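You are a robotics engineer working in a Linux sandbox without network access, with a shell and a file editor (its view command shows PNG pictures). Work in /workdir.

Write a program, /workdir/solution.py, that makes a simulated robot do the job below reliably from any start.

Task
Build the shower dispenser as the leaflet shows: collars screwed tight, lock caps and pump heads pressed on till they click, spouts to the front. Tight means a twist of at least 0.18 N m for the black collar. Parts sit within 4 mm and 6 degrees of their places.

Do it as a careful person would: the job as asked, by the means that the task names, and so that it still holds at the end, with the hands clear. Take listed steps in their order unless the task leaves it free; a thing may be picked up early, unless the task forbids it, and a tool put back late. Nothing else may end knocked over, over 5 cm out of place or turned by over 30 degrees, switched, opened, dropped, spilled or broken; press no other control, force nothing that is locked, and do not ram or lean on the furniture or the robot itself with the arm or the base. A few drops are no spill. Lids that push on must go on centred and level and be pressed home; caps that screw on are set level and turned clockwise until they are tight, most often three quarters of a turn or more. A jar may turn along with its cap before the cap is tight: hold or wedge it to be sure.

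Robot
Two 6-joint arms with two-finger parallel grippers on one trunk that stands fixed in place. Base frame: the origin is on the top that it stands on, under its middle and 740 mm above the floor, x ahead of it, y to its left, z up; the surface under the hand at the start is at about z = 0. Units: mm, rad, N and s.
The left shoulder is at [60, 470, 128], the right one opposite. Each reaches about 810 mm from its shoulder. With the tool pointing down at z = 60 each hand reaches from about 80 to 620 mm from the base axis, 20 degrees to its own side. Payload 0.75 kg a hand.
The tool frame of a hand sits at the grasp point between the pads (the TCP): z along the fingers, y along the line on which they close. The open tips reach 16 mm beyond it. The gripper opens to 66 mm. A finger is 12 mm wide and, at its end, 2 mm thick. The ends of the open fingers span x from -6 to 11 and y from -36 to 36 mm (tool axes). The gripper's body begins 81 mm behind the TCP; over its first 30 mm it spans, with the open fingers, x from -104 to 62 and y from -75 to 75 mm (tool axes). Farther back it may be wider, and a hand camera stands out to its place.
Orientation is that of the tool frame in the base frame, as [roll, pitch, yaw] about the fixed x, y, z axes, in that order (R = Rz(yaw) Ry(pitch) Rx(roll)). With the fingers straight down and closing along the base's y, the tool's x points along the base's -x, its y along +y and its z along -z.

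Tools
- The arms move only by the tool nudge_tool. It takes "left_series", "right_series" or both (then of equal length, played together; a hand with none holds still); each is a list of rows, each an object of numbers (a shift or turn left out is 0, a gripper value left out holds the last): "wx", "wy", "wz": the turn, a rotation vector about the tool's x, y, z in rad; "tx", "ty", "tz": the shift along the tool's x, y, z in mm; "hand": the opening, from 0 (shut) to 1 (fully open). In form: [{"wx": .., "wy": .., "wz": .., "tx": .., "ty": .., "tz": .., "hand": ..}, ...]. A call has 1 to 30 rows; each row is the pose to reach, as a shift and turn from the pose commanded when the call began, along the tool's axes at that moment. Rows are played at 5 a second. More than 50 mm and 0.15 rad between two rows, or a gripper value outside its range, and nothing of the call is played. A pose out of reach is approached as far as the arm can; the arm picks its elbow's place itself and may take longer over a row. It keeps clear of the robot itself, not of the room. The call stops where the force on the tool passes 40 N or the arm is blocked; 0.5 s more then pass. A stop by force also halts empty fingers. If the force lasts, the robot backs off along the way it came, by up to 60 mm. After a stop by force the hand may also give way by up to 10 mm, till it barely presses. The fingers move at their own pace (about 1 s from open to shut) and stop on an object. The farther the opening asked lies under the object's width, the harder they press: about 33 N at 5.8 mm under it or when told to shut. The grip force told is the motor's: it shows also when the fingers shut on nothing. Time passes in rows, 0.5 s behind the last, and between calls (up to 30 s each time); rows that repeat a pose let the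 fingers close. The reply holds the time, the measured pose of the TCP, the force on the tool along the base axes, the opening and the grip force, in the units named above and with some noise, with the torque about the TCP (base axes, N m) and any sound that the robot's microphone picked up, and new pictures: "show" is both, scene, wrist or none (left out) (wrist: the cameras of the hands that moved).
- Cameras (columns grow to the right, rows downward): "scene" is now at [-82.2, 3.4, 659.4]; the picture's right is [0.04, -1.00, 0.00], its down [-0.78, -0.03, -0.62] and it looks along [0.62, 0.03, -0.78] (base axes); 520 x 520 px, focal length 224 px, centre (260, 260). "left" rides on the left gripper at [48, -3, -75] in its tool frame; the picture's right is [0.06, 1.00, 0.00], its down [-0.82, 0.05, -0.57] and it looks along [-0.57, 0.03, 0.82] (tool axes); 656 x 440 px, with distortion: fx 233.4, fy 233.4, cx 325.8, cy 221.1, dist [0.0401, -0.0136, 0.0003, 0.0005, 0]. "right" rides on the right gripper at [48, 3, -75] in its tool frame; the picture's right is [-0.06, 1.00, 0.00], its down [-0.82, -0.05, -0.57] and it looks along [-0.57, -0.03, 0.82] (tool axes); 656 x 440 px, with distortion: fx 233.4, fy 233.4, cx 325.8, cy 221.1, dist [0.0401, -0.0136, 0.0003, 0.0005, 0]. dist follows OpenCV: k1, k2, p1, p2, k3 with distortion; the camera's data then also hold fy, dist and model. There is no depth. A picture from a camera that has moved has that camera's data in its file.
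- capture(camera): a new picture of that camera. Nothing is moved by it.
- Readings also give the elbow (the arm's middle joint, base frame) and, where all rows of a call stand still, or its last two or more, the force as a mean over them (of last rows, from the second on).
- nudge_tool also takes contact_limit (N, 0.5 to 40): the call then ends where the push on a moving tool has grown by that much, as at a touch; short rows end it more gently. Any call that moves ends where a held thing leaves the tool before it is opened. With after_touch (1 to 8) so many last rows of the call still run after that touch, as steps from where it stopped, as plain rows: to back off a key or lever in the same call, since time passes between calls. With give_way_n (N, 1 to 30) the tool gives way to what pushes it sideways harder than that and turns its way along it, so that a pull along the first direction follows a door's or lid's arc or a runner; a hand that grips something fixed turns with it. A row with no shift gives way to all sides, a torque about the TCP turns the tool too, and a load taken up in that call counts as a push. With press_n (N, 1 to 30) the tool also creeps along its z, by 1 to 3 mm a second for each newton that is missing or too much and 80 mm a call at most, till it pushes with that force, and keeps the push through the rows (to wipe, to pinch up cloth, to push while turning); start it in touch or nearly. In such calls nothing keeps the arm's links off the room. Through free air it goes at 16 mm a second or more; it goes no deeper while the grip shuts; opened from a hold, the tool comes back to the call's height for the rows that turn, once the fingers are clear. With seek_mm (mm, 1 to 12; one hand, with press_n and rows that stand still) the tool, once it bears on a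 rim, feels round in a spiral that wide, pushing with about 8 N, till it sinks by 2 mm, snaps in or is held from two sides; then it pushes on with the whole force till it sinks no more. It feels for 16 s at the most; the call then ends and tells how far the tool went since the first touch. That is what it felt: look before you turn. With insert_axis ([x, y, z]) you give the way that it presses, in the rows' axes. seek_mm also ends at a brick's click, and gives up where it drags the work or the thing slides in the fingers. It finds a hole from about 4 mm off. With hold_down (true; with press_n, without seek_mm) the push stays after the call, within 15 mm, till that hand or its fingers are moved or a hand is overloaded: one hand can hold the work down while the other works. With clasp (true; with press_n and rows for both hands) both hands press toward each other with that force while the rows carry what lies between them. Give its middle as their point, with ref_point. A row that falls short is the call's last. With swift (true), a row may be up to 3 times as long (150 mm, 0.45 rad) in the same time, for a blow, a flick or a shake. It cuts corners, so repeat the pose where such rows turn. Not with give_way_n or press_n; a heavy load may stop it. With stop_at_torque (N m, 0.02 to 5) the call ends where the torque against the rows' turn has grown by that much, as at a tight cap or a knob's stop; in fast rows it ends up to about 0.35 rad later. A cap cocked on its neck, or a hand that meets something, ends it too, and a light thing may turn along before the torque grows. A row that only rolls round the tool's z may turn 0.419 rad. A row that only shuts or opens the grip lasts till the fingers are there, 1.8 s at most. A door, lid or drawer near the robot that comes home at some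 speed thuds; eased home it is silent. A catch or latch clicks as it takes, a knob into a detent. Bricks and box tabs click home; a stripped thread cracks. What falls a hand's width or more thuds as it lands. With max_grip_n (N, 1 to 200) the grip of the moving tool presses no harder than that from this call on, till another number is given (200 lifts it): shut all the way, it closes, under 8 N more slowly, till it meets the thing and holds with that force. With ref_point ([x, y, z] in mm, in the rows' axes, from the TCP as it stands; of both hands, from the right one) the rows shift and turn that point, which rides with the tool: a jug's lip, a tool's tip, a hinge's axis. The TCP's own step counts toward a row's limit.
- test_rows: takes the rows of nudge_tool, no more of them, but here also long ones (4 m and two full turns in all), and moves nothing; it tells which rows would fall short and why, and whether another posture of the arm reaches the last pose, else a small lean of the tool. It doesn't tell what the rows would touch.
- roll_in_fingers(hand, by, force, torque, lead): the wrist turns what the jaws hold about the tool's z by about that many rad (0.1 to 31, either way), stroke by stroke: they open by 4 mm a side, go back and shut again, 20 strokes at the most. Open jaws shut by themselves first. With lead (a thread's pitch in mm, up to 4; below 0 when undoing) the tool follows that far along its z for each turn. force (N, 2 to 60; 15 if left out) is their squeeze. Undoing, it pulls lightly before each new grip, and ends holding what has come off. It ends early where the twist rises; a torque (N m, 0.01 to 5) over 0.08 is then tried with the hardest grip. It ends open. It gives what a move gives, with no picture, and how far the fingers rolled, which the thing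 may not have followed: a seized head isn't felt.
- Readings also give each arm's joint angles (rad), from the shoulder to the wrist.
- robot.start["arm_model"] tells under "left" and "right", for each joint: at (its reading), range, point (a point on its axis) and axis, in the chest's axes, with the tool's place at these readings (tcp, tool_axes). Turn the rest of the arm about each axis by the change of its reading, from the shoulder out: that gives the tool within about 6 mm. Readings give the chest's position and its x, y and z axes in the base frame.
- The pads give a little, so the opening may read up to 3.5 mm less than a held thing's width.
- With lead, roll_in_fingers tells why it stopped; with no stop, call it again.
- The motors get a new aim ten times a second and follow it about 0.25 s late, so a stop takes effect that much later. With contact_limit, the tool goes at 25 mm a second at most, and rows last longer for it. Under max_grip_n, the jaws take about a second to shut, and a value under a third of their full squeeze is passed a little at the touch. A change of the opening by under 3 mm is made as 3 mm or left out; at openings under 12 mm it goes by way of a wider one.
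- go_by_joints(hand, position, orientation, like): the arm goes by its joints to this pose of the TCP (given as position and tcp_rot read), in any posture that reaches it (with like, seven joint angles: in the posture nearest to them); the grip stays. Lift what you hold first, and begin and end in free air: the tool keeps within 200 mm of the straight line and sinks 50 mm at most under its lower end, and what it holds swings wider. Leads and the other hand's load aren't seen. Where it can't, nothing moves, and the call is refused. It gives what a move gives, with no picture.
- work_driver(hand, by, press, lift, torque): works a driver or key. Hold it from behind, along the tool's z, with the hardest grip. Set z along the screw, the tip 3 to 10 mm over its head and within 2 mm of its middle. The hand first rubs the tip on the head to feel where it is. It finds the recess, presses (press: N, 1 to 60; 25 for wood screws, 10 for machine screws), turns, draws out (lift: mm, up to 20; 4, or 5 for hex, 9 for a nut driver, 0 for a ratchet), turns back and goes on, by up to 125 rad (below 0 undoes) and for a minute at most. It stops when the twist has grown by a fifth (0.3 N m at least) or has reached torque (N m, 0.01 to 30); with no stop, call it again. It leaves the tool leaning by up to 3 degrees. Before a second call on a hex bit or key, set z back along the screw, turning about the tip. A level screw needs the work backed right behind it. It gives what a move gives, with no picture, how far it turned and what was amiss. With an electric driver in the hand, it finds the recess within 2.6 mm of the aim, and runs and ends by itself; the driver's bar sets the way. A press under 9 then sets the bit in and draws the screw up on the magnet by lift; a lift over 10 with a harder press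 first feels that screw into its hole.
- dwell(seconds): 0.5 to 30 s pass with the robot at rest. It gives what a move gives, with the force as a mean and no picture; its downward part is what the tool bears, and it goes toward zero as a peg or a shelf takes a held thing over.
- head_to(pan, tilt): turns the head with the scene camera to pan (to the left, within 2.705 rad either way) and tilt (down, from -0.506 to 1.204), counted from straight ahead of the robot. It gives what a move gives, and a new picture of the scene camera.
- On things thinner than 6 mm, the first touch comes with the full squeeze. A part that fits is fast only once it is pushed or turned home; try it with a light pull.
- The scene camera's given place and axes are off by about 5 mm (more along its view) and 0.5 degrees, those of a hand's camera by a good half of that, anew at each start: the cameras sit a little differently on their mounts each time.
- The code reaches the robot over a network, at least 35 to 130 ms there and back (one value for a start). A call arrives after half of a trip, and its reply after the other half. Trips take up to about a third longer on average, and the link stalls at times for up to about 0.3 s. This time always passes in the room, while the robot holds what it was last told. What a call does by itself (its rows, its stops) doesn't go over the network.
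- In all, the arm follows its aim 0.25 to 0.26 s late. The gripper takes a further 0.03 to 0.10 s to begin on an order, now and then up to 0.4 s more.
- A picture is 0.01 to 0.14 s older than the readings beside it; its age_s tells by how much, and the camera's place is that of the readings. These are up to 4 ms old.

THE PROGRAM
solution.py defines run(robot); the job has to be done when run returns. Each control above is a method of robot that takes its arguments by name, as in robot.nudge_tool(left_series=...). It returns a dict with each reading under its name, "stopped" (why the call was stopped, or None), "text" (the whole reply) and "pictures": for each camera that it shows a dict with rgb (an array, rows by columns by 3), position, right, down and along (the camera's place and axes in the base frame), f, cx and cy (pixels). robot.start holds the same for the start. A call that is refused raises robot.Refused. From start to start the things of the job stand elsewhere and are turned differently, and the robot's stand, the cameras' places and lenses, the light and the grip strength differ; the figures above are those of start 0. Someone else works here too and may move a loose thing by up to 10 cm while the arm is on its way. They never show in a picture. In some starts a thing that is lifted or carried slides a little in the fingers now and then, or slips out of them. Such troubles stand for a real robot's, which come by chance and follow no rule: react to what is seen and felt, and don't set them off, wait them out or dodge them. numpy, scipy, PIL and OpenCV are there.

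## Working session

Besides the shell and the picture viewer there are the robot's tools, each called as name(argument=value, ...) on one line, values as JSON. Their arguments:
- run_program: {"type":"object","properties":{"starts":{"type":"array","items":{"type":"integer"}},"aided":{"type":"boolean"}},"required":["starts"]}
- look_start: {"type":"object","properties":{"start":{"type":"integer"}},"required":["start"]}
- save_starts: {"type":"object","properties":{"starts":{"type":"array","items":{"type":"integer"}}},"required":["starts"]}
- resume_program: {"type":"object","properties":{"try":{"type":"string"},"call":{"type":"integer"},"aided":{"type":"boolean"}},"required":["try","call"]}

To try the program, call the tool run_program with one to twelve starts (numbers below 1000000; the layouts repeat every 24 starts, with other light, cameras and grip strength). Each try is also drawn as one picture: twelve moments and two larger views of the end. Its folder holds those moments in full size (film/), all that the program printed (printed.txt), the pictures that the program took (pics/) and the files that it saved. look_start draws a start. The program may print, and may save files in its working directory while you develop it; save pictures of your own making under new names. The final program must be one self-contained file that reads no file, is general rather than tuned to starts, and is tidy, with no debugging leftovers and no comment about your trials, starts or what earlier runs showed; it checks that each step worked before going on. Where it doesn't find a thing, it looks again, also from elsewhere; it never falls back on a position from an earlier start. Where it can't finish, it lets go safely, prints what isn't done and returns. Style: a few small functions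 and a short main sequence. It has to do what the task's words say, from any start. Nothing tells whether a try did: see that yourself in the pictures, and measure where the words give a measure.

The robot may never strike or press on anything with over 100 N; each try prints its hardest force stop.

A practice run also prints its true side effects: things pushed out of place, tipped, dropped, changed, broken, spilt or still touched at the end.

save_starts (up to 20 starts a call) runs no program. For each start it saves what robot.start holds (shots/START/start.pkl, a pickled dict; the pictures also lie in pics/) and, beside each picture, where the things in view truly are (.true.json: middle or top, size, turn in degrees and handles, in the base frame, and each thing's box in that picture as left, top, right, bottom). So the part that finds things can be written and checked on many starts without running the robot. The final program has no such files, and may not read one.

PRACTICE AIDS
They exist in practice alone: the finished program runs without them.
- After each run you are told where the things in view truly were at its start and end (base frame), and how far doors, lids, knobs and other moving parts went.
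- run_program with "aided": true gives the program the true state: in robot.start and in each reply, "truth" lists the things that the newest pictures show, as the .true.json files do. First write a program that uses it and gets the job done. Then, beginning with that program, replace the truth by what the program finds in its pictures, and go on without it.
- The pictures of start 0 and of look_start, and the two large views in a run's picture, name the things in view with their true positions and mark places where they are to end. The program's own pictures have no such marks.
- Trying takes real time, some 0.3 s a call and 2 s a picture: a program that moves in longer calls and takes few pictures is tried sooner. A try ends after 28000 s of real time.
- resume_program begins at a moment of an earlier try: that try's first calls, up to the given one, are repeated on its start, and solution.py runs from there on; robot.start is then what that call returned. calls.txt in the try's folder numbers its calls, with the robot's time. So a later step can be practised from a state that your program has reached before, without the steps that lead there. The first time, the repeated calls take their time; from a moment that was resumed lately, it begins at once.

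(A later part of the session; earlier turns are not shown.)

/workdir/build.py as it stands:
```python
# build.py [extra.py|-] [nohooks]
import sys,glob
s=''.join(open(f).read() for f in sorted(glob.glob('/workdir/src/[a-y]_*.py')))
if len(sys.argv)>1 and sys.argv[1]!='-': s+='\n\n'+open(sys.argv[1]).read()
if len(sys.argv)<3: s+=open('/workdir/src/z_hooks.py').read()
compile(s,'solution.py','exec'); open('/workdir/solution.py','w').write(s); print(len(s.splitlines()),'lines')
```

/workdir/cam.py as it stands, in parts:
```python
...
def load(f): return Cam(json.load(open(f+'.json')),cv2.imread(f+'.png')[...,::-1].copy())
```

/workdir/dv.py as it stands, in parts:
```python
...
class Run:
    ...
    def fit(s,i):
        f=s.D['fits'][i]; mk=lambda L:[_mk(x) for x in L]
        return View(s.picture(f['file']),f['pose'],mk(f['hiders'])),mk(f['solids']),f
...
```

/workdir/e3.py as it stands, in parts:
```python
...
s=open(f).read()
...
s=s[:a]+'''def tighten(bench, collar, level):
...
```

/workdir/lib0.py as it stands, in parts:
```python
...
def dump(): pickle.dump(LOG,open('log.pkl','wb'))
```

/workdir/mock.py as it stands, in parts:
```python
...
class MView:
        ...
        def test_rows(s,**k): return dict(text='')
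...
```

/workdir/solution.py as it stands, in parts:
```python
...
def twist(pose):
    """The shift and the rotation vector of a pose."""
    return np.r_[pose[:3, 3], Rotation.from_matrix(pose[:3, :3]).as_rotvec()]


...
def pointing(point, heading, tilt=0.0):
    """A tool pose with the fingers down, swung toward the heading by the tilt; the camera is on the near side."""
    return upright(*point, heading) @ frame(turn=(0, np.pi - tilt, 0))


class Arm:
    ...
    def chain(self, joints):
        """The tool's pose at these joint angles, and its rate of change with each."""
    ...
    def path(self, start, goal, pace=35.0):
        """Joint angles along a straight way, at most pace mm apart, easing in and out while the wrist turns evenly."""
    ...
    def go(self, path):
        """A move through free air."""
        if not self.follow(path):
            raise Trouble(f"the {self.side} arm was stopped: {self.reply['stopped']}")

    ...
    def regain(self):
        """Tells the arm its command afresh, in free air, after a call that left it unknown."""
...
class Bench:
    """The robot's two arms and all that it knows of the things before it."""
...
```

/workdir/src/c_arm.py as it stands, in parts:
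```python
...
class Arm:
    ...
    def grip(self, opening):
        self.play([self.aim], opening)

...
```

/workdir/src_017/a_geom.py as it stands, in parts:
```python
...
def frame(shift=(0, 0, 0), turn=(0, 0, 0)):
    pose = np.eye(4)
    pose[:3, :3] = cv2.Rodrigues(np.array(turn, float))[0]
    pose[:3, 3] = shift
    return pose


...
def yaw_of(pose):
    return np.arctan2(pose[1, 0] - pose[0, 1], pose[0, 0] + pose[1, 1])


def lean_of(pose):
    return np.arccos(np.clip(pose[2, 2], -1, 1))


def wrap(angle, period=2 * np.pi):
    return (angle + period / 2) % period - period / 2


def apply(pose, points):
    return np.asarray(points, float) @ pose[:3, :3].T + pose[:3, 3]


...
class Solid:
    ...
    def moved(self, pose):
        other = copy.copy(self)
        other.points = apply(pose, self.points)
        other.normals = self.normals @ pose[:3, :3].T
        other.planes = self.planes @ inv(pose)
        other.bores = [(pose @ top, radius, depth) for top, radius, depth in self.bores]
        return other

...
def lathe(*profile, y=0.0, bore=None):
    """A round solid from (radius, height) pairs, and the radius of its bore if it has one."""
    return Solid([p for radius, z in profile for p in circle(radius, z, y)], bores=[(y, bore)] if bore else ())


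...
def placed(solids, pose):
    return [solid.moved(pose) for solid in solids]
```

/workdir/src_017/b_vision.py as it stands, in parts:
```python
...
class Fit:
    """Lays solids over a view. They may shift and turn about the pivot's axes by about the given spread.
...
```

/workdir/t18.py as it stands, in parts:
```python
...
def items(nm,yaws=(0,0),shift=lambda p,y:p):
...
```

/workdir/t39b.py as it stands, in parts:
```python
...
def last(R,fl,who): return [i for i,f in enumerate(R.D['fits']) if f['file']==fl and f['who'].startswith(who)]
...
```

```bash
cd /workdir && cp solution.py sol019.py && cp -r src src_019 && cat > x_body.py <<'EOF'
import pickle
def run(robot):
    b = Bench(robot); arm = b.arms[1]; out = []
    arm.regain(); arm.go(arm.path(arm.pose, pointing(np.array([280, -330, 150.0]), 0.6)))
    origin = inv(arm.chain(arm.aim)[0])
    for bear in (0.75, 1.15):
        for tilt in (-40, -33, -24, -12):
            for head in (0, 20, -20, 35, -35, 50, -50):
                for z in (14, 35, 60, 90, 130, 180):
                    P = []
                    for r in np.r_[240, 210, np.arange(185, 80, -5.0)]:
                        p = np.array([60 + r * np.cos(bear), -470 + r * np.sin(bear), z])
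                        P.append(pointing(p, bear + np.radians(head), np.radians(tilt)))
                    rows = [dict(zip(("tx", "ty", "tz", "wx", "wy", "wz"), twist(origin @ T).tolist())) for T in P]
                    try: rep = robot.test_rows(right_series=rows); txt = rep["text"]
                    except robot.Refused as e: txt = "REFUSED " + str(e)
                    out.append((bear, tilt, head, z, txt))
    pickle.dump(out, open("body.pkl", "wb"))
EOF
python3 build.py x_body.py nohooks
```

```text
1412 lines
```

run_program(starts=[48], aided=true)

```text
start 48: the program ran to its end; ended at 28 s after 338 calls; force stops 0; side effects: none; picture: runs/020_start48/film.png
truly, at the start (base frame, mm): green dispenser bottle middle [473.0, 272.0, 53.0], turned -88.0 degrees; green name plate middle [319.0, 238.0, 22.0], turned -90.0 degrees; dip tube pump middle [434.0, -244.0, 71.0], turned -90.0 degrees; orange dispenser bottle middle [445.0, -16.0, 53.0], turned -125.0 degrees; orange name plate middle [319.0, 362.0, 22.0], turned -90.0 degrees; dip tube pump middle [434.0, -300.0, 71.0], turned -90.0 degrees; purple dispenser bottle middle [465.0, 151.0, 53.0], turned -81.0 degrees; purple name plate middle [319.0, 300.0, 22.0], turned -90.0 degrees; dip tube pump middle [434.0, -356.0, 71.0], turned -90.0 degrees; lock bar middle [239.0, 291.0, 16.0], turned -92.0 degrees; black collar middle [349.0, -251.0, 9.0], turned -113.0 degrees; pump head middle [147.0, -109.0, 11.0], turned -54.0 degrees; black collar middle [343.0, -326.0, 9.0], turned -87.0 degrees; pump head middle [162.0, -169.0, 11.0], turned -74.0 degrees; black collar middle [331.0, -413.0, 9.0], turned -141.0 degrees; pump head middle [127.0, -353.0, 11.0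], turned -145.0 degrees
truly, at the end (base frame, mm): green dispenser bottle middle [473.0, 272.0, 53.0], turned -88.0 degrees; green name plate middle [319.0, 238.0, 22.0], turned -90.0 degrees; dip tube pump middle [434.0, -244.0, 71.0], turned -90.0 degrees; orange dispenser bottle middle [445.0, -16.0, 53.0], turned -125.0 degrees; orange name plate middle [319.0, 362.0, 22.0], turned -90.0 degrees; dip tube pump middle [434.0, -300.0, 71.0], turned -90.0 degrees; purple dispenser bottle middle [465.0, 151.0, 53.0], turned -81.0 degrees; purple name plate middle [319.0, 300.0, 22.0], turned -90.0 degrees; dip tube pump middle [434.0, -356.0, 71.0], turned -90.0 degrees; lock bar middle [239.0, 291.0, 16.0], turned -92.0 degrees; black collar middle [349.0, -251.0, 9.0], turned -113.0 degrees; pump head middle [147.0, -109.0, 11.0], turned -54.0 degrees; black collar middle [343.0, -326.0, 9.0], turned -87.0 degrees; pump head middle [162.0, -169.0, 11.0], turned -74.0 degrees; black collar middle [331.0, -413.0, 9.0], turned -141.0 degrees; pump head middle [127.0, -353.0, 11.0], turned -145.0 degrees
```

```bash
cd /workdir && python3 build.py && cat > t89.py <<'EOF'
import pickle,re,numpy as np
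out=pickle.load(open('runs/020_start48/body.pkl','rb')); RR=np.r_[240, 210, np.arange(185, 80, -5.0)]
tab={}
for bear,tilt,head,z,txt in out:
    m=re.search(r'\(row (\d+): ([^;]*)',txt); r=RR[int(m.group(1))-1] if m else 0
    tab.setdefault((tilt,head),{}).setdefault(bear,[]).append('%3d%s'%(r,'' if not m or 'body' in m.group(2) else '*'))
print('z 14 35 60 90 130 180')
for k,v in tab.items(): print('%4d %4d'%k,' | '.join(' '.join(x) for x in v.values()))
EOF
python3 t89.py
```

```text
1505 lines
z 14 35 60 90 130 180
 -40    0 110 120 125 125   0   0 | 105 120 125 120   0   0
 -40   20 115 130 135 130   0   0 | 115 120 125 125   0   0
 -40  -20 120 135 140 135   0   0 | 120 130 135 135   0   0
 -40   35 125 140 140 140   0   0 | 125 125 130 130   0   0
 -40  -35 135 145 145 145   0   0 | 135 140 140 140   0   0
 -40   50 140 145 150 150   0   0 | 135 135 135 135   0   0
 -40  -50 145 150 150 150  85   0 | 145 145 145 140  85   0
 -33    0 110 120 125 125   0   0 | 110 120 120 120   0   0
 -33   20 115 130 130 130   0   0 | 115 120 125 125   0   0
 -33  -20 125 135 135 135   0   0 | 125 130 135 135   0   0
 -33   35 130 140 140 140   0   0 | 125 125 130 130   0   0
 -33  -35 135 140 145 145   0   0 | 135 140 140 140   0   0
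 -33   50 145 145 150 150   0   0 | 140 140 135 135   0   0
 -33  -50 150 150 150 150   0   0 | 145 145 145 145   0   0
 -24    0 110 120 125 125   0   0 | 110 120 120 120   0   0
 -24   20 120 125 130 130   0   0 | 120 120 120 120   0   0
 -24  -20 125 135 135 135   0   0 | 125 130 130 130   0   0
 -24   35 130 135 140 140   0   0 | 135 135 130 125   0   0
 -24  -35 140 140 145 145   0   0 | 140 140 140 140   0   0
 -24   50 150 145 145 145   0   0 | 145 145 140 135   0   0
 -24  -50 155 155 150 150  85   0 | 155 155 150 140   0   0
 -12    0 120 120 120 120   0   0 | 120 120 120 120   0   0
 -12   20 130 130 125 125   0   0 | 130 130 125 120   0   0
 -12  -20 135 135 135 135   0   0 | 135 135 130 130   0   0
 -12   35 145 140 135 135   0   0 | 145 145 135 125   0   0
 -12  -35 150 150 145 140   0   0 | 150 150 145 135   0   0
 -12   50 160 160 150 145  85   0 | 150 150 145 130   0   0
 -12  -50 165 165 155 145  85   0 | 160 160 150 140   0   0
```

```bash
cd /workdir && cat > x_body.py <<'EOF'
import pickle
def run(robot):
    b = Bench(robot); arm = b.arms[1]; out = []
    arm.regain(); arm.go(arm.path(arm.pose, pointing(np.array([280, -330, 150.0]), 0.6)))
    for mode, hand in (("open", None), ("row", 0.5), ("real33", None), ("real50", None)):
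        if mode.startswith("real"): arm.grip(float(mode[4:]))
        origin = inv(arm.chain(arm.aim)[0])
        for tilt in (-24, -12, 0):
            for head in (0, 10, -10, 20, -20, -35, -90):
                for z in (14, 35, 70):
                    P = []; bear = 0.9
                    for r in np.r_[210, 180, 165, 155, np.arange(146, 96, -2.0)]:
                        p = np.array([60 + r * np.cos(bear), -470 + r * np.sin(bear), z])
                        P.append(pointing(p, bear + np.radians(head), np.radians(tilt)))
                    rows = [dict(zip(("tx", "ty", "tz", "wx", "wy", "wz"), twist(origin @ T).tolist()), **({"hand": hand} if hand else {})) for T in P]
                    try: rep = robot.test_rows(right_series=rows); txt = rep["text"]
                    except robot.Refused as e: txt = "REFUSED " + str(e)
                    out.append((mode, tilt, head, z, txt))
    pickle.dump(out, open("body.pkl", "wb"))
EOF
python3 build.py x_body.py nohooks
```

```text
1413 lines
```

run_program(starts=[62])

```text
start 62: the program ran to its end; ended at 27 s after 256 calls; force stops 0; side effects: none; picture: runs/021_start62/film.png
truly, at the start (base frame, mm): green dispenser bottle middle [415.0, 217.0, 53.0], turned 91.0 degrees; green name plate middle [319.0, 88.0, 22.0], turned -90.0 degrees; dip tube pump middle [434.0, -394.0, 71.0], turned -90.0 degrees; orange dispenser bottle middle [545.0, 219.0, 53.0], turned -134.0 degrees; orange name plate middle [319.0, 212.0, 22.0], turned -90.0 degrees; dip tube pump middle [434.0, -450.0, 71.0], turned -90.0 degrees; purple dispenser bottle middle [491.0, -7.0, 53.0], turned -2.0 degrees; purple name plate middle [319.0, 150.0, 22.0], turned -90.0 degrees; dip tube pump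 middle [434.0, -506.0, 71.0], turned -90.0 degrees; lock bar middle [239.0, 140.0, 16.0], turned -90.0 degrees; black collar middle [344.0, -347.0, 9.0], turned 49.0 degrees; pump head middle [261.0, -349.0, 11.0], turned 106.0 degrees; black collar middle [330.0, -439.0, 9.0], turned -78.0 degrees; pump head middle [163.0, -384.0, 11.0], turned 20.0 degrees; black collar middle [334.0, -557.0, 9.0], turned -67.0 degrees; pump head middle [249.0, -417.0, 11.0], turned -98.0 degrees
truly, at the end (base frame, mm): green dispenser bottle middle [415.0, 217.0, 53.0], turned 91.0 degrees; green name plate middle [319.0, 88.0, 22.0], turned -90.0 degrees; dip tube pump middle [434.0, -394.0, 71.0], turned -90.0 degrees; orange dispenser bottle middle [545.0, 219.0, 53.0], turned -134.0 degrees; orange name plate middle [319.0, 212.0, 22.0], turned -90.0 degrees; dip tube pump middle [434.0, -450.0, 71.0], turned -90.0 degrees; purple dispenser bottle middle [491.0, -7.0, 53.0], turned -2.0 degrees; purple name plate middle [319.0, 150.0, 22.0], turned -90.0 degrees; dip tube pump middle [434.0, -506.0, 71.0], turned -90.0 degrees; lock bar middle [239.0, 140.0, 16.0], turned -90.0 degrees; black collar middle [344.0, -347.0, 9.0], turned 49.0 degrees; pump head middle [261.0, -349.0, 11.0], turned 106.0 degrees; black collar middle [330.0, -439.0, 9.0], turned -78.0 degrees; pump head middle [163.0, -384.0, 11.0], turned 20.0 degrees; black collar middle [334.0, -557.0, 9.0], turned -67.0 degrees; pump head middle [249.0, -417.0, 11.0], turned -98.0 degrees
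```

```bash
cd /workdir && python3 build.py && cat > t89.py <<'EOF'
import pickle,re,numpy as np
out=pickle.load(open('runs/021_start62/body.pkl','rb')); RR=np.r_[210, 180, 165, 155, np.arange(146, 96, -2.0)]
tab={}
for mode,tilt,head,z,txt in out:
    m=re.search(r'\(row (\d+): ([^;]*)',txt); r=RR[int(m.group(1))-1] if m else 0
    tab.setdefault((tilt,head),{}).setdefault(mode,[]).append('%3d%s'%(r,'' if not m or 'body' in m.group(2) else '*'))
print('z 14 35 70: open | row .5 | real 33 | real 50')
for k,v in tab.items(): print('%4d %4d'%k,' | '.join(' '.join(x) for x in v.values()))
EOF
python3 t89.py
```

```text
1505 lines
z 14 35 70: open | row .5 | real 33 | real 50
 -24    0 116 122 126 | 116 122 126 | 118 124 128 | 118 124 126
 -24   10 110 116 118 | 110 116 118 | 116 122 126 | 112 120 122
 -24  -10 124 128 130 | 124 128 130 | 124 128 130 | 124 128 130
 -24   20 116 122 126 | 116 122 126 | 120 124 128 | 118 124 128
 -24  -20 130 134 138 | 130 134 138 | 128 130 134 | 130 132 136
 -24  -35 144 144 144 | 144 144 144 | 140 138 136 | 142 140 140
 -24  -90 180 165 155 | 180 165 155 | 180 155 146 | 180 155 155
 -12    0 124 122 122 | 124 122 122 | 128 126 124 | 126 124 124
 -12   10 116 114 116 | 116 114 116 | 124 122 122 | 120 118 118
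 -12  -10 130 130 128 | 130 130 128 | 132 130 128 | 132 130 128
 -12   20 126 122 122 | 126 122 122 | 128 126 126 | 128 126 126
 -12  -20 140 138 134 | 140 138 134 | 140 138 132 | 140 138 134
 -12  -35 155 155 146 | 155 155 146 | 146 146 138 | 146 146 142
 -12  -90 180 165 155 | 180 165 155 | 180 146 144 | 180 155 146
   0    0 165 134 122 | 165 134 122 | 165 138 126 | 165 136 124
   0   10 155 126 116 | 155 126 116 | 155 136 122 | 155 130 118
   0  -10 155 142 128 | 155 142 128 | 155 142 130 | 155 142 128
   0   20 138 138 124 | 138 138 124 | 142 140 126 | 140 140 126
   0  -20 155 146 136 | 155 146 136 | 155 146 134 | 155 146 136
   0  -35 165 165 146 | 165 165 146 | 155 155 140 | 155 155 146
   0  -90 165 165 155 | 165 165 155 | 155 155 142 | 165 155 146
```

```bash
cd /workdir && cat > t90.py <<'EOF'
from dv import *
import re
for run in sorted(glob.glob('runs/%s*'%sys.argv[1])):
    R=Run(os.path.basename(run)); head=False; k=0
    def true(n):
        a=R.D['calls'][n-1][2]; T=a.get('truth',[]); tcp=np.array(a[side+'_position'])
        near=lambda nm:min([t for t in T if nm in t['name']],key=lambda t:norm(np.array(t['centre'][:2])-tcp[:2]),default=None)
        c,p,b=near('collar'),near('dip'),near('bottle')
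        if not(c and p and b): return '?',''
        return '%d,%d t%d'%(*(np.array(c['centre'])-p['centre'])[:2],c['tilt']),'p-b %d,%d t%d'%(*(np.array(p['centre'])-b['centre'])[:2],p['tilt'])
    for l in open(run+'/dev.txt'):
        if not l.startswith('['): continue
        n=int(l[1:].split()[0])
        if ' TAKE ' in l and 'TROUBLE' not in l:
            head='collar' in l and 'relay' not in l; side='left' if 'left' in l else 'right'; tk=side[0]+re.search(r'tilt (\d+)',l).group(1); k=0
            if head: print('\n',run.split('start')[1],n,tk,end=': ')
        if head and ' LINE_UP ' in l: lu=true(n)
        if head and ' LOWER ' in l and 'rim 15 ' in l:
            k+=1
            if k==1: print(lu[1],end=' ')
            if k<=int(sys.argv[2]): print('[%s>%s h%s]'%(lu[0],true(n)[0],l.split('LOWER ')[1].split(' rim')[0]),end=' ')
EOF
python3 t90.py 019 4
```

```text
 48 466 r24: p-b -1,-1 t0 [0,0 t0>0,0 t1 h6.4] 
 48 595 r12: p-b 0,-1 t0 [0,1 t1>0,0 t1 h9.4] 
 48 715 r0: p-b 0,-1 t0 [0,0 t1>1,1 t0 h16.0] [0,0 t1>1,0 t1 h15.9] [0,-1 t0>1,-1 t0 h15.4] [0,-1 t1>0,0 t1 h6.8] 
 51 487 r35: p-b -1,-1 t0 [-1,-1 t1>-1,-1 t1 h14.7] [-1,-1 t1>1,0 t2 h6.2] 
 51 618 r24: p-b 0,0 t0 [0,-1 t1>0,-1 t1 h14.5] [-1,-2 t0>0,-1 t2 h6.7] 
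 51 746 r12: p-b -1,-1 t0 [1,0 t1>1,1 t1 h15.8] [0,1 t1>0,-1 t1 h7.7] 
 52 521 r35: p-b -1,-1 t0 [0,0 t0>0,1 t1 h16.2] [-1,0 t0>0,-1 t0 h16.2] [0,0 t0>2,3 t2 h15.8] [-2,-2 t1>-1,-2 t1 h16.1] 
 52 716 r12: p-b -1,-1 t0 [1,0 t0>2,1 t0 h16.4] [2,1 t1>2,1 t1 h16.3] [0,0 t1>0,0 t1 h7.9] 
 52 856 r0: p-b -1,-1 t0 [1,1 t1>1,1 t1 h18.2] [0,-2 t1>0,-1 t0 h15.4] [-1,0 t1>-1,0 t2 h6.4] 
 58 547 r12: p-b -1,-1 t0 [1,2 t0>1,1 t0 h16.0] [0,1 t1>1,-1 t1 h9.1] 
 58 681 r12: p-b -1,-1 t0 [0,2 t1>1,1 t1 h15.4] [0,0 t1>-1,-2 t1 h6.5] 
 58 812 r0: p-b -2,-1 t0 [1,0 t1>-1,0 t1 h6.0] 
 62 586 r24: p-b -1,-1 t0 [0,0 t1>0,0 t2 h9.0] 
 62 712 r0: p-b -1,0 t0 [1,0 t1>0,0 t1 h9.2] 
 62 827 r0: p-b -1,-1 t0 [1,0 t1>1,0 t1 h9.3] 
 63 497 r35: p-b -1,-1 t0 [0,0 t1>-1,1 t2 h6.9] 
 63 618 r24: p-b 0,-1 t0 [0,0 t0>0,0 t1 h8.5] 
 63 753 r0: p-b -1,-1 t0 [1,2 t1>2,2 t1 h16.8] [0,-2 t1>1,-1 t1 h15.2] [1,-1 t1>0,0 t0 h8.5] 
 64 526 r12: p-b 0,-1 t0 [0,0 t1>0,0 t1 h7.9] 
 64 649 r12: p-b -1,-1 t0 [0,1 t1>1,1 t1 h16.5] [1,1 t1>0,1 t0 h16.8] [-1,0 t1>2,3 t0 h14.7] [-1,-1 t1>-1,-2 t0 h14.6] 
 64 788 r24: p-b -1,-1 t0 [0,0 t1>-1,-1 t1 h5.7] 
 64 909 r0: p-b -1,-1 t0 [1,1 t1>0,0 t1 h6.4] 
 69 491 r35: p-b 0,-1 t0 [0,0 t1>-1,1 t1 h10.9] 
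 69 617 r24: p-b 0,0 t0 [0,-1 t1>1,0 t1 h16.0] [0,-1 t1>0,0 t2 h7.9] 
 69 750 r12: p-b -1,-1 t0 [0,0 t1>1,1 t0 h16.5] [1,1 t1>2,1 t0 h16.3] [0,-1 t0>0,-1 t1 h7.6] 
```

```bash
cd /workdir && cat > fin.py <<'EOF'
# fin.py RUN : last true state of each part against its place
from dv import *
for run in sorted(sum([glob.glob('runs/%s*'%a) for a in sys.argv[1:]],[])):
    R=Run(os.path.basename(run)); last={}; B=None
    for _,_,r in R.D['calls']:
        for t in r.get('truth',[]):
            if 'base' in t['name'] or 'bracket' in t['name']: B=t
    if B is None: B=[t for t in R.D['start']['truth']]; print([t['name'] for t in B]); break
    c=np.array(B['centre'][:2])
    for _,_,r in R.D['calls']:
        for t in r.get('truth',[]):
            d=np.array(t['centre'][:2])-c
            if t is not B and abs(d[0])<45 and abs(d[1])<140 and t['name']!=B['name'] and t['centre'][2]<152: last[t['name'].split()[-1],round(d[1]/42)]=t
    out={}
    for (n,_),t in sorted(last.items()): out.setdefault(n,[]).append('%d'%t['tilt']+('/%d/z%d'%(t['yaw']+90,t['centre'][2]) if n in('head',) else '/z%d'%t['centre'][2] if n=='cap' else ''))
    print(run[-8:],' '.join('%s %s'%(k,','.join(v)) for k,v in out.items()))
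EOF
python3 fin.py 017 019
```

```text
['green dispenser bottle', 'green name plate', 'dip tube pump', 'orange dispenser bottle', 'orange name plate', 'dip tube pump', 'purple dispenser bottle', 'purple name plate', 'dip tube pump', 'lock bar', 'black collar', 'pump head', 'black collar', 'pump head', 'black collar', 'pump head']
```

```bash
cd /workdir && cat > fin.py <<'EOF'
# fin.py RUN : last true tilt (and yaw, z) of each fitted part
from dv import *
for run in sorted(sum([glob.glob('runs/%s*'%a) for a in sys.argv[1:]],[])):
    R=Run(os.path.basename(run)); last={}; T=[t for _,_,r in R.D['calls'] for t in r.get('truth',[])]
    c=np.array([t for t in T if t['name']=='lock bar'][-1]['centre'][:2])
    for t in T:
        d=np.array(t['centre'][:2])-c
        if abs(d[0])<45 and abs(d[1])<140 and t['centre'][2]<152: last[t['name'].split()[-1],round(d[1]/42)]=t
    out={}
    for (n,_),t in sorted(last.items()): out.setdefault(n,[]).append('%d'%t['tilt']+('/%+d/z%d'%(t['yaw']+90,t['centre'][2]) if n in('head',) else '/z%d'%t['centre'][2] if n=='cap' else ''))
    print(run[5:8],run[-3:],' '.join('%s %s'%(k,','.join(v)) for k,v in out.items()))
EOF
python3 fin.py 017 019
```

```text
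017 t25 bar 0 bottle 0,0,0 collar 0,0,0 head 1/+2/z146,1/+1/z147,3/+0/z146 plate 0,0,0 pump 0,0,0
017 t27 bar 0 bottle 0,0,0 collar 0,0,0 head 2/-1/z146,27/-22/z149,67/+1/z139,2/+2/z147 plate 0,0,0 pump 0,0,0
017 t28 bar 0 bottle 0,0,0 collar 0,0,0 head 1/-1/z146,1/-2/z146 plate 0,0,0 pump 0,0,0
017 t32 bar 0 bottle 0,0,0 collar 0,0,0 head 1/+1/z147,2/-1/z146,5/+1/z146 plate 0,0,0 pump 0,0,0
017 t34 bar 0 bottle 0,0,0 collar 0,0,0 head 5/-1/z146,3/-1/z146 plate 0,0,0 pump 0,0,0
017 t38 bar 0 bottle 0,0,0 collar 0,0,0 head 0/+0/z146,1/+0/z146 plate 0,0,0 pump 0,0,0
017 t43 bar 0 bottle 0,0,0 collar 0,0,0 head 3/-1/z147,2/+1/z146,3/+1/z146 plate 0,0,0 pump 0,0,0
017 t46 bar 0 bottle 0,0,0 collar 0,0,0 head 1/-2/z147,1/+2/z147,3/+1/z146 plate 0,0,0 pump 0,0,0
019 t48 bar 0 bottle 0,0,0 cap 0/z104,0/z104 collar 0,0,0 head 2/-1/z146,1/+0/z146 plate 0,0,0 pump 0,0,0
019 t51 bar 0 bottle 0,0,0 collar 0,0,0 head 2/-1/z146,2/-1/z147,2/+1/z146 plate 0,0,0 pump 0,0,0
019 t52 bar 0 bottle 0,0,0 cap 0/z104,0/z104 collar 0,0,0 head 1/+0/z148,6/-7/z148,2/-1/z147 plate 0,0,0 pump 0,0,0
019 t58 bar 0 bottle 0,0,0 collar 0,0,0 head 1/-1/z146,1/+0/z147,2/+0/z147 plate 0,0,0 pump 0,0,0
019 t62 bar 0 bottle 0,0,0 cap 0/z104,0/z104 collar 0,0,0 head 5/-1/z146,4/+2/z148 plate 0,0,0 pump 0,0,0
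019 t63 bar 0 bottle 0,0,0 collar 0,0,0 head 3/-1/z146,4/-7/z146,2/+2/z146 plate 0,0,0 pump 0,0,0
019 t64 bar 0 bottle 0,0,0 collar 0,0,0 head 6/-1/z146,2/+1/z146,2/-1/z147 plate 0,0,0 pump 0,0,0
019 t69 bar 0 bottle 0,0,0 collar 0,0,0 head 2/-2/z147,1/+1/z147 plate 0,0,0 pump 0,0,0
```

```bash
cd /workdir && cat > t91.py <<'EOF'
from dv import *
from multiprocessing import Pool
OLD=[lathe((9.3, 0), (9.3, 19)), lathe((10.3, 9.8), (10.3, 19.8), (7.5, 20.7), (1, 21)), lathe((3.3, 10), (3.3, 32.5)).moved(frame((0, 0, 15), (0, -np.pi / 2, 0)))]
NEW=[lathe((10.4,0),(10.4,19)),lathe((10.35,9),(10.35,20.3),(9,21)),lathe((3.7,10),(3.7,32.5)).moved(frame((0,0,14.5),(0,-np.pi/2,0)))]
def pose_of(S):
    A=np.vstack([s.points for s in OLD]); B=np.vstack([s.points for s in S])
    r=Rotation.align_vectors(B-B.mean(0),A-A.mean(0))[0]; T=frame(turn=r.as_rotvec()); T[:3,3]=B.mean(0)-r.apply(A.mean(0)); return T
def go(run):
    R=Run(os.path.basename(run)); last=None; out=[]
    for i,f in enumerate(R.D['fits']):
        if not f['who'].startswith('in_hand') or f['file']==last or len(f['solids'])!=3: continue
        if len(f['solids'][2][0])!=58 or len(f['solids'][1][0])!=116: continue
        last=f['file']; v,S,_=R.fit(i); v.hiders=v.hiders[-4:]
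        if 'take' in f['who']: k=0; rel=inv(f['pose'])@pose_of(S); piv=inv(f['pose'])@f['pivot']
        k+=1; r=R.rep[f['file']]; side=f['file'].split('_')[1]; tcp=np.array(r[side+'_position'])
        H=[t for t in r['truth'] if 'head' in t['name']]
        if not H: continue
        t=min(H,key=lambda t:norm(np.array(t['centre'])-tcp))
        if k>4 and k%3 and not 7<t['tilt']<25: continue
        T=f['pose']@rel; P=f['pose']@piv
        n,fa=(Fit(v,placed(NEW,T),P,sp) for sp in ((1.2,.25,.1,.003,.003,.04),(3,.25,1.0,.003,.1,.08)))
        out.append((int(run[-2:]),i,k,t['tilt'],np.degrees(lean_of(n.move@T)),np.degrees(lean_of(fa.move@T)),np.degrees(fa.step[4]),n.match,fa.match,wrap(yaw_of(n.move@T)-np.radians(t['yaw']+90))*57.3,fa.step[2]))
    return out
if __name__=='__main__':
    with Pool(2) as p: r=np.array(sum(p.map(go,sorted(glob.glob('runs/017_*')+glob.glob('runs/019_*'))),[]))
    np.save('t91.npy',r)
    ok=np.abs(r[:,3]-r[:,4])<2.5; d=r[:,8]-r[:,7]
    print('unpivoted',ok.sum(),'gain pct',np.percentile(d[ok],(50,90,99,100)),'|pitch|',np.percentile(abs(r[ok,6]),(50,90,99,100)),'near match',np.percentile(r[ok,7],(0,1,10,50)),'yaw err',np.percentile(r[ok,9],(0,1,10,50,90,99,100)))
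    print(r[ok&(d>.08)&(abs(r[:,6])>3)].round(2)[:12])
    print('pivoted'); print(r[~ok&(r[:,3]<30)].round(2)[::3][:30])
EOF
export OMP_NUM_THREADS=1 OPENBLAS_NUM_THREADS=1; time timeout 570 python3 t91.py
```

```text
unpivoted 301 gain pct [0.05 0.16 0.24 0.26] |pitch| [ 2.12  6.   10.5  13.81] near match [0.27 0.35 0.46 0.59] yaw err [-5.11 -2.52 -1.15 -0.14  0.97  2.96  4.68]
[[ 27.   388.     2.     1.     0.63   4.5    4.52   0.49   0.64  -0.37  -0.66]
 [ 27.   392.     3.     0.     0.38   5.68  -6.     0.54   0.73   0.05   0.5 ]
 [ 32.   452.     3.     1.     1.68   2.33  -3.99   0.55   0.63  -1.33   1.07]
 [ 32.   456.     4.     1.     1.52   3.19  -4.72   0.55   0.64  -0.61   1.04]
 [ 34.   685.     6.     7.     5.25   2.43   7.7    0.48   0.59  -1.91  -0.74]
 [ 34.   699.     9.     6.     5.99   2.06   8.08   0.44   0.54  -1.58  -0.62]
 [ 43.   480.     2.     1.     0.61   2.71   3.09   0.7    0.79   0.77  -0.89]
 [ 51.   403.     1.     0.     0.16   6.68   6.76   0.34   0.44   2.68  -0.34]
 [ 51.   409.     3.     5.     5.04  10.92  -5.88   0.57   0.74  -0.06   0.99]
 [ 51.   413.     4.     5.     4.63   9.23  -4.6    0.51   0.75   0.72  -0.2 ]
 [ 51.   575.     1.     0.     0.13   5.12   5.1    0.27   0.51   1.43  -0.07]
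 [ 51.   577.     2.     1.     0.76   3.15   3.36   0.58   0.74  -0.36  -0.89]]
pivoted
[[ 27.   504.    22.    17.     4.54   1.78   2.8    0.31   0.43   8.01   1.9 ]
 [ 27.   516.    25.    24.    10.93   0.41  11.24   0.28   0.33   6.    -1.51]
 [ 27.   538.    33.    28.    14.99   9.12   5.87   0.23   0.48   3.64   1.37]
 [ 27.   556.    42.    26.    13.32   0.99  12.35   0.24   0.41   4.14   1.2 ]
 [ 27.   602.     4.     2.     4.85   0.51   4.85   0.63   0.76  -0.74   0.4 ]
 [ 28.   466.     6.     2.     9.61   0.68  10.2    0.54   0.78  -0.99  -0.24]
 [ 34.   547.     6.     5.     1.66   2.99  -1.38   0.66   0.7    0.91   0.01]
 [ 34.   584.    15.     7.     0.52   0.58   1.05   0.52   0.55   0.45   0.47]
 [ 34.   618.    24.     6.     0.3    9.04  -8.77   0.36   0.43   0.91  -0.54]
 [ 34.   727.    15.     9.     3.14  11.33  -8.22   0.48   0.62   1.15   0.25]
 [ 51.   473.    12.    16.     0.72   2.25   2.67   0.27   0.34   0.87   0.45]
 [ 51.   485.    15.    17.     0.98   1.29   2.19   0.25   0.38   0.09   0.69]
 [ 51.   497.    18.    17.     1.54   0.08   1.51   0.26   0.38  -0.97   0.76]
 [ 51.   509.    21.    18.     2.2    9.    11.2    0.23   0.37  -0.84   1.09]
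 [ 51.   522.    24.    17.     2.31   4.83   7.13   0.13   0.28   1.28   0.44]
 [ 52.   589.    15.     1.     3.77   2.69  -6.43   0.71   0.8   -0.83   0.52]
 [ 52.   625.    24.     0.     4.39   2.56  -1.86   0.55   0.54   1.09  -0.44]
 [ 52.   674.    12.    11.     0.92   1.1   -1.74   0.67   0.69  -0.85  -0.36]
 [ 52.   686.    15.    11.     1.03   0.59  -1.48   0.64   0.66  -0.9    0.89]
 [ 52.   698.    18.    12.     2.09   1.68  -0.45   0.59   0.7   -0.87   1.02]
 [ 52.   710.    21.    13.     3.43  14.65  11.22   0.66   0.72  -1.09   0.68]]
real	0m35.713s
user	0m54.712s
sys	0m1.423s
```

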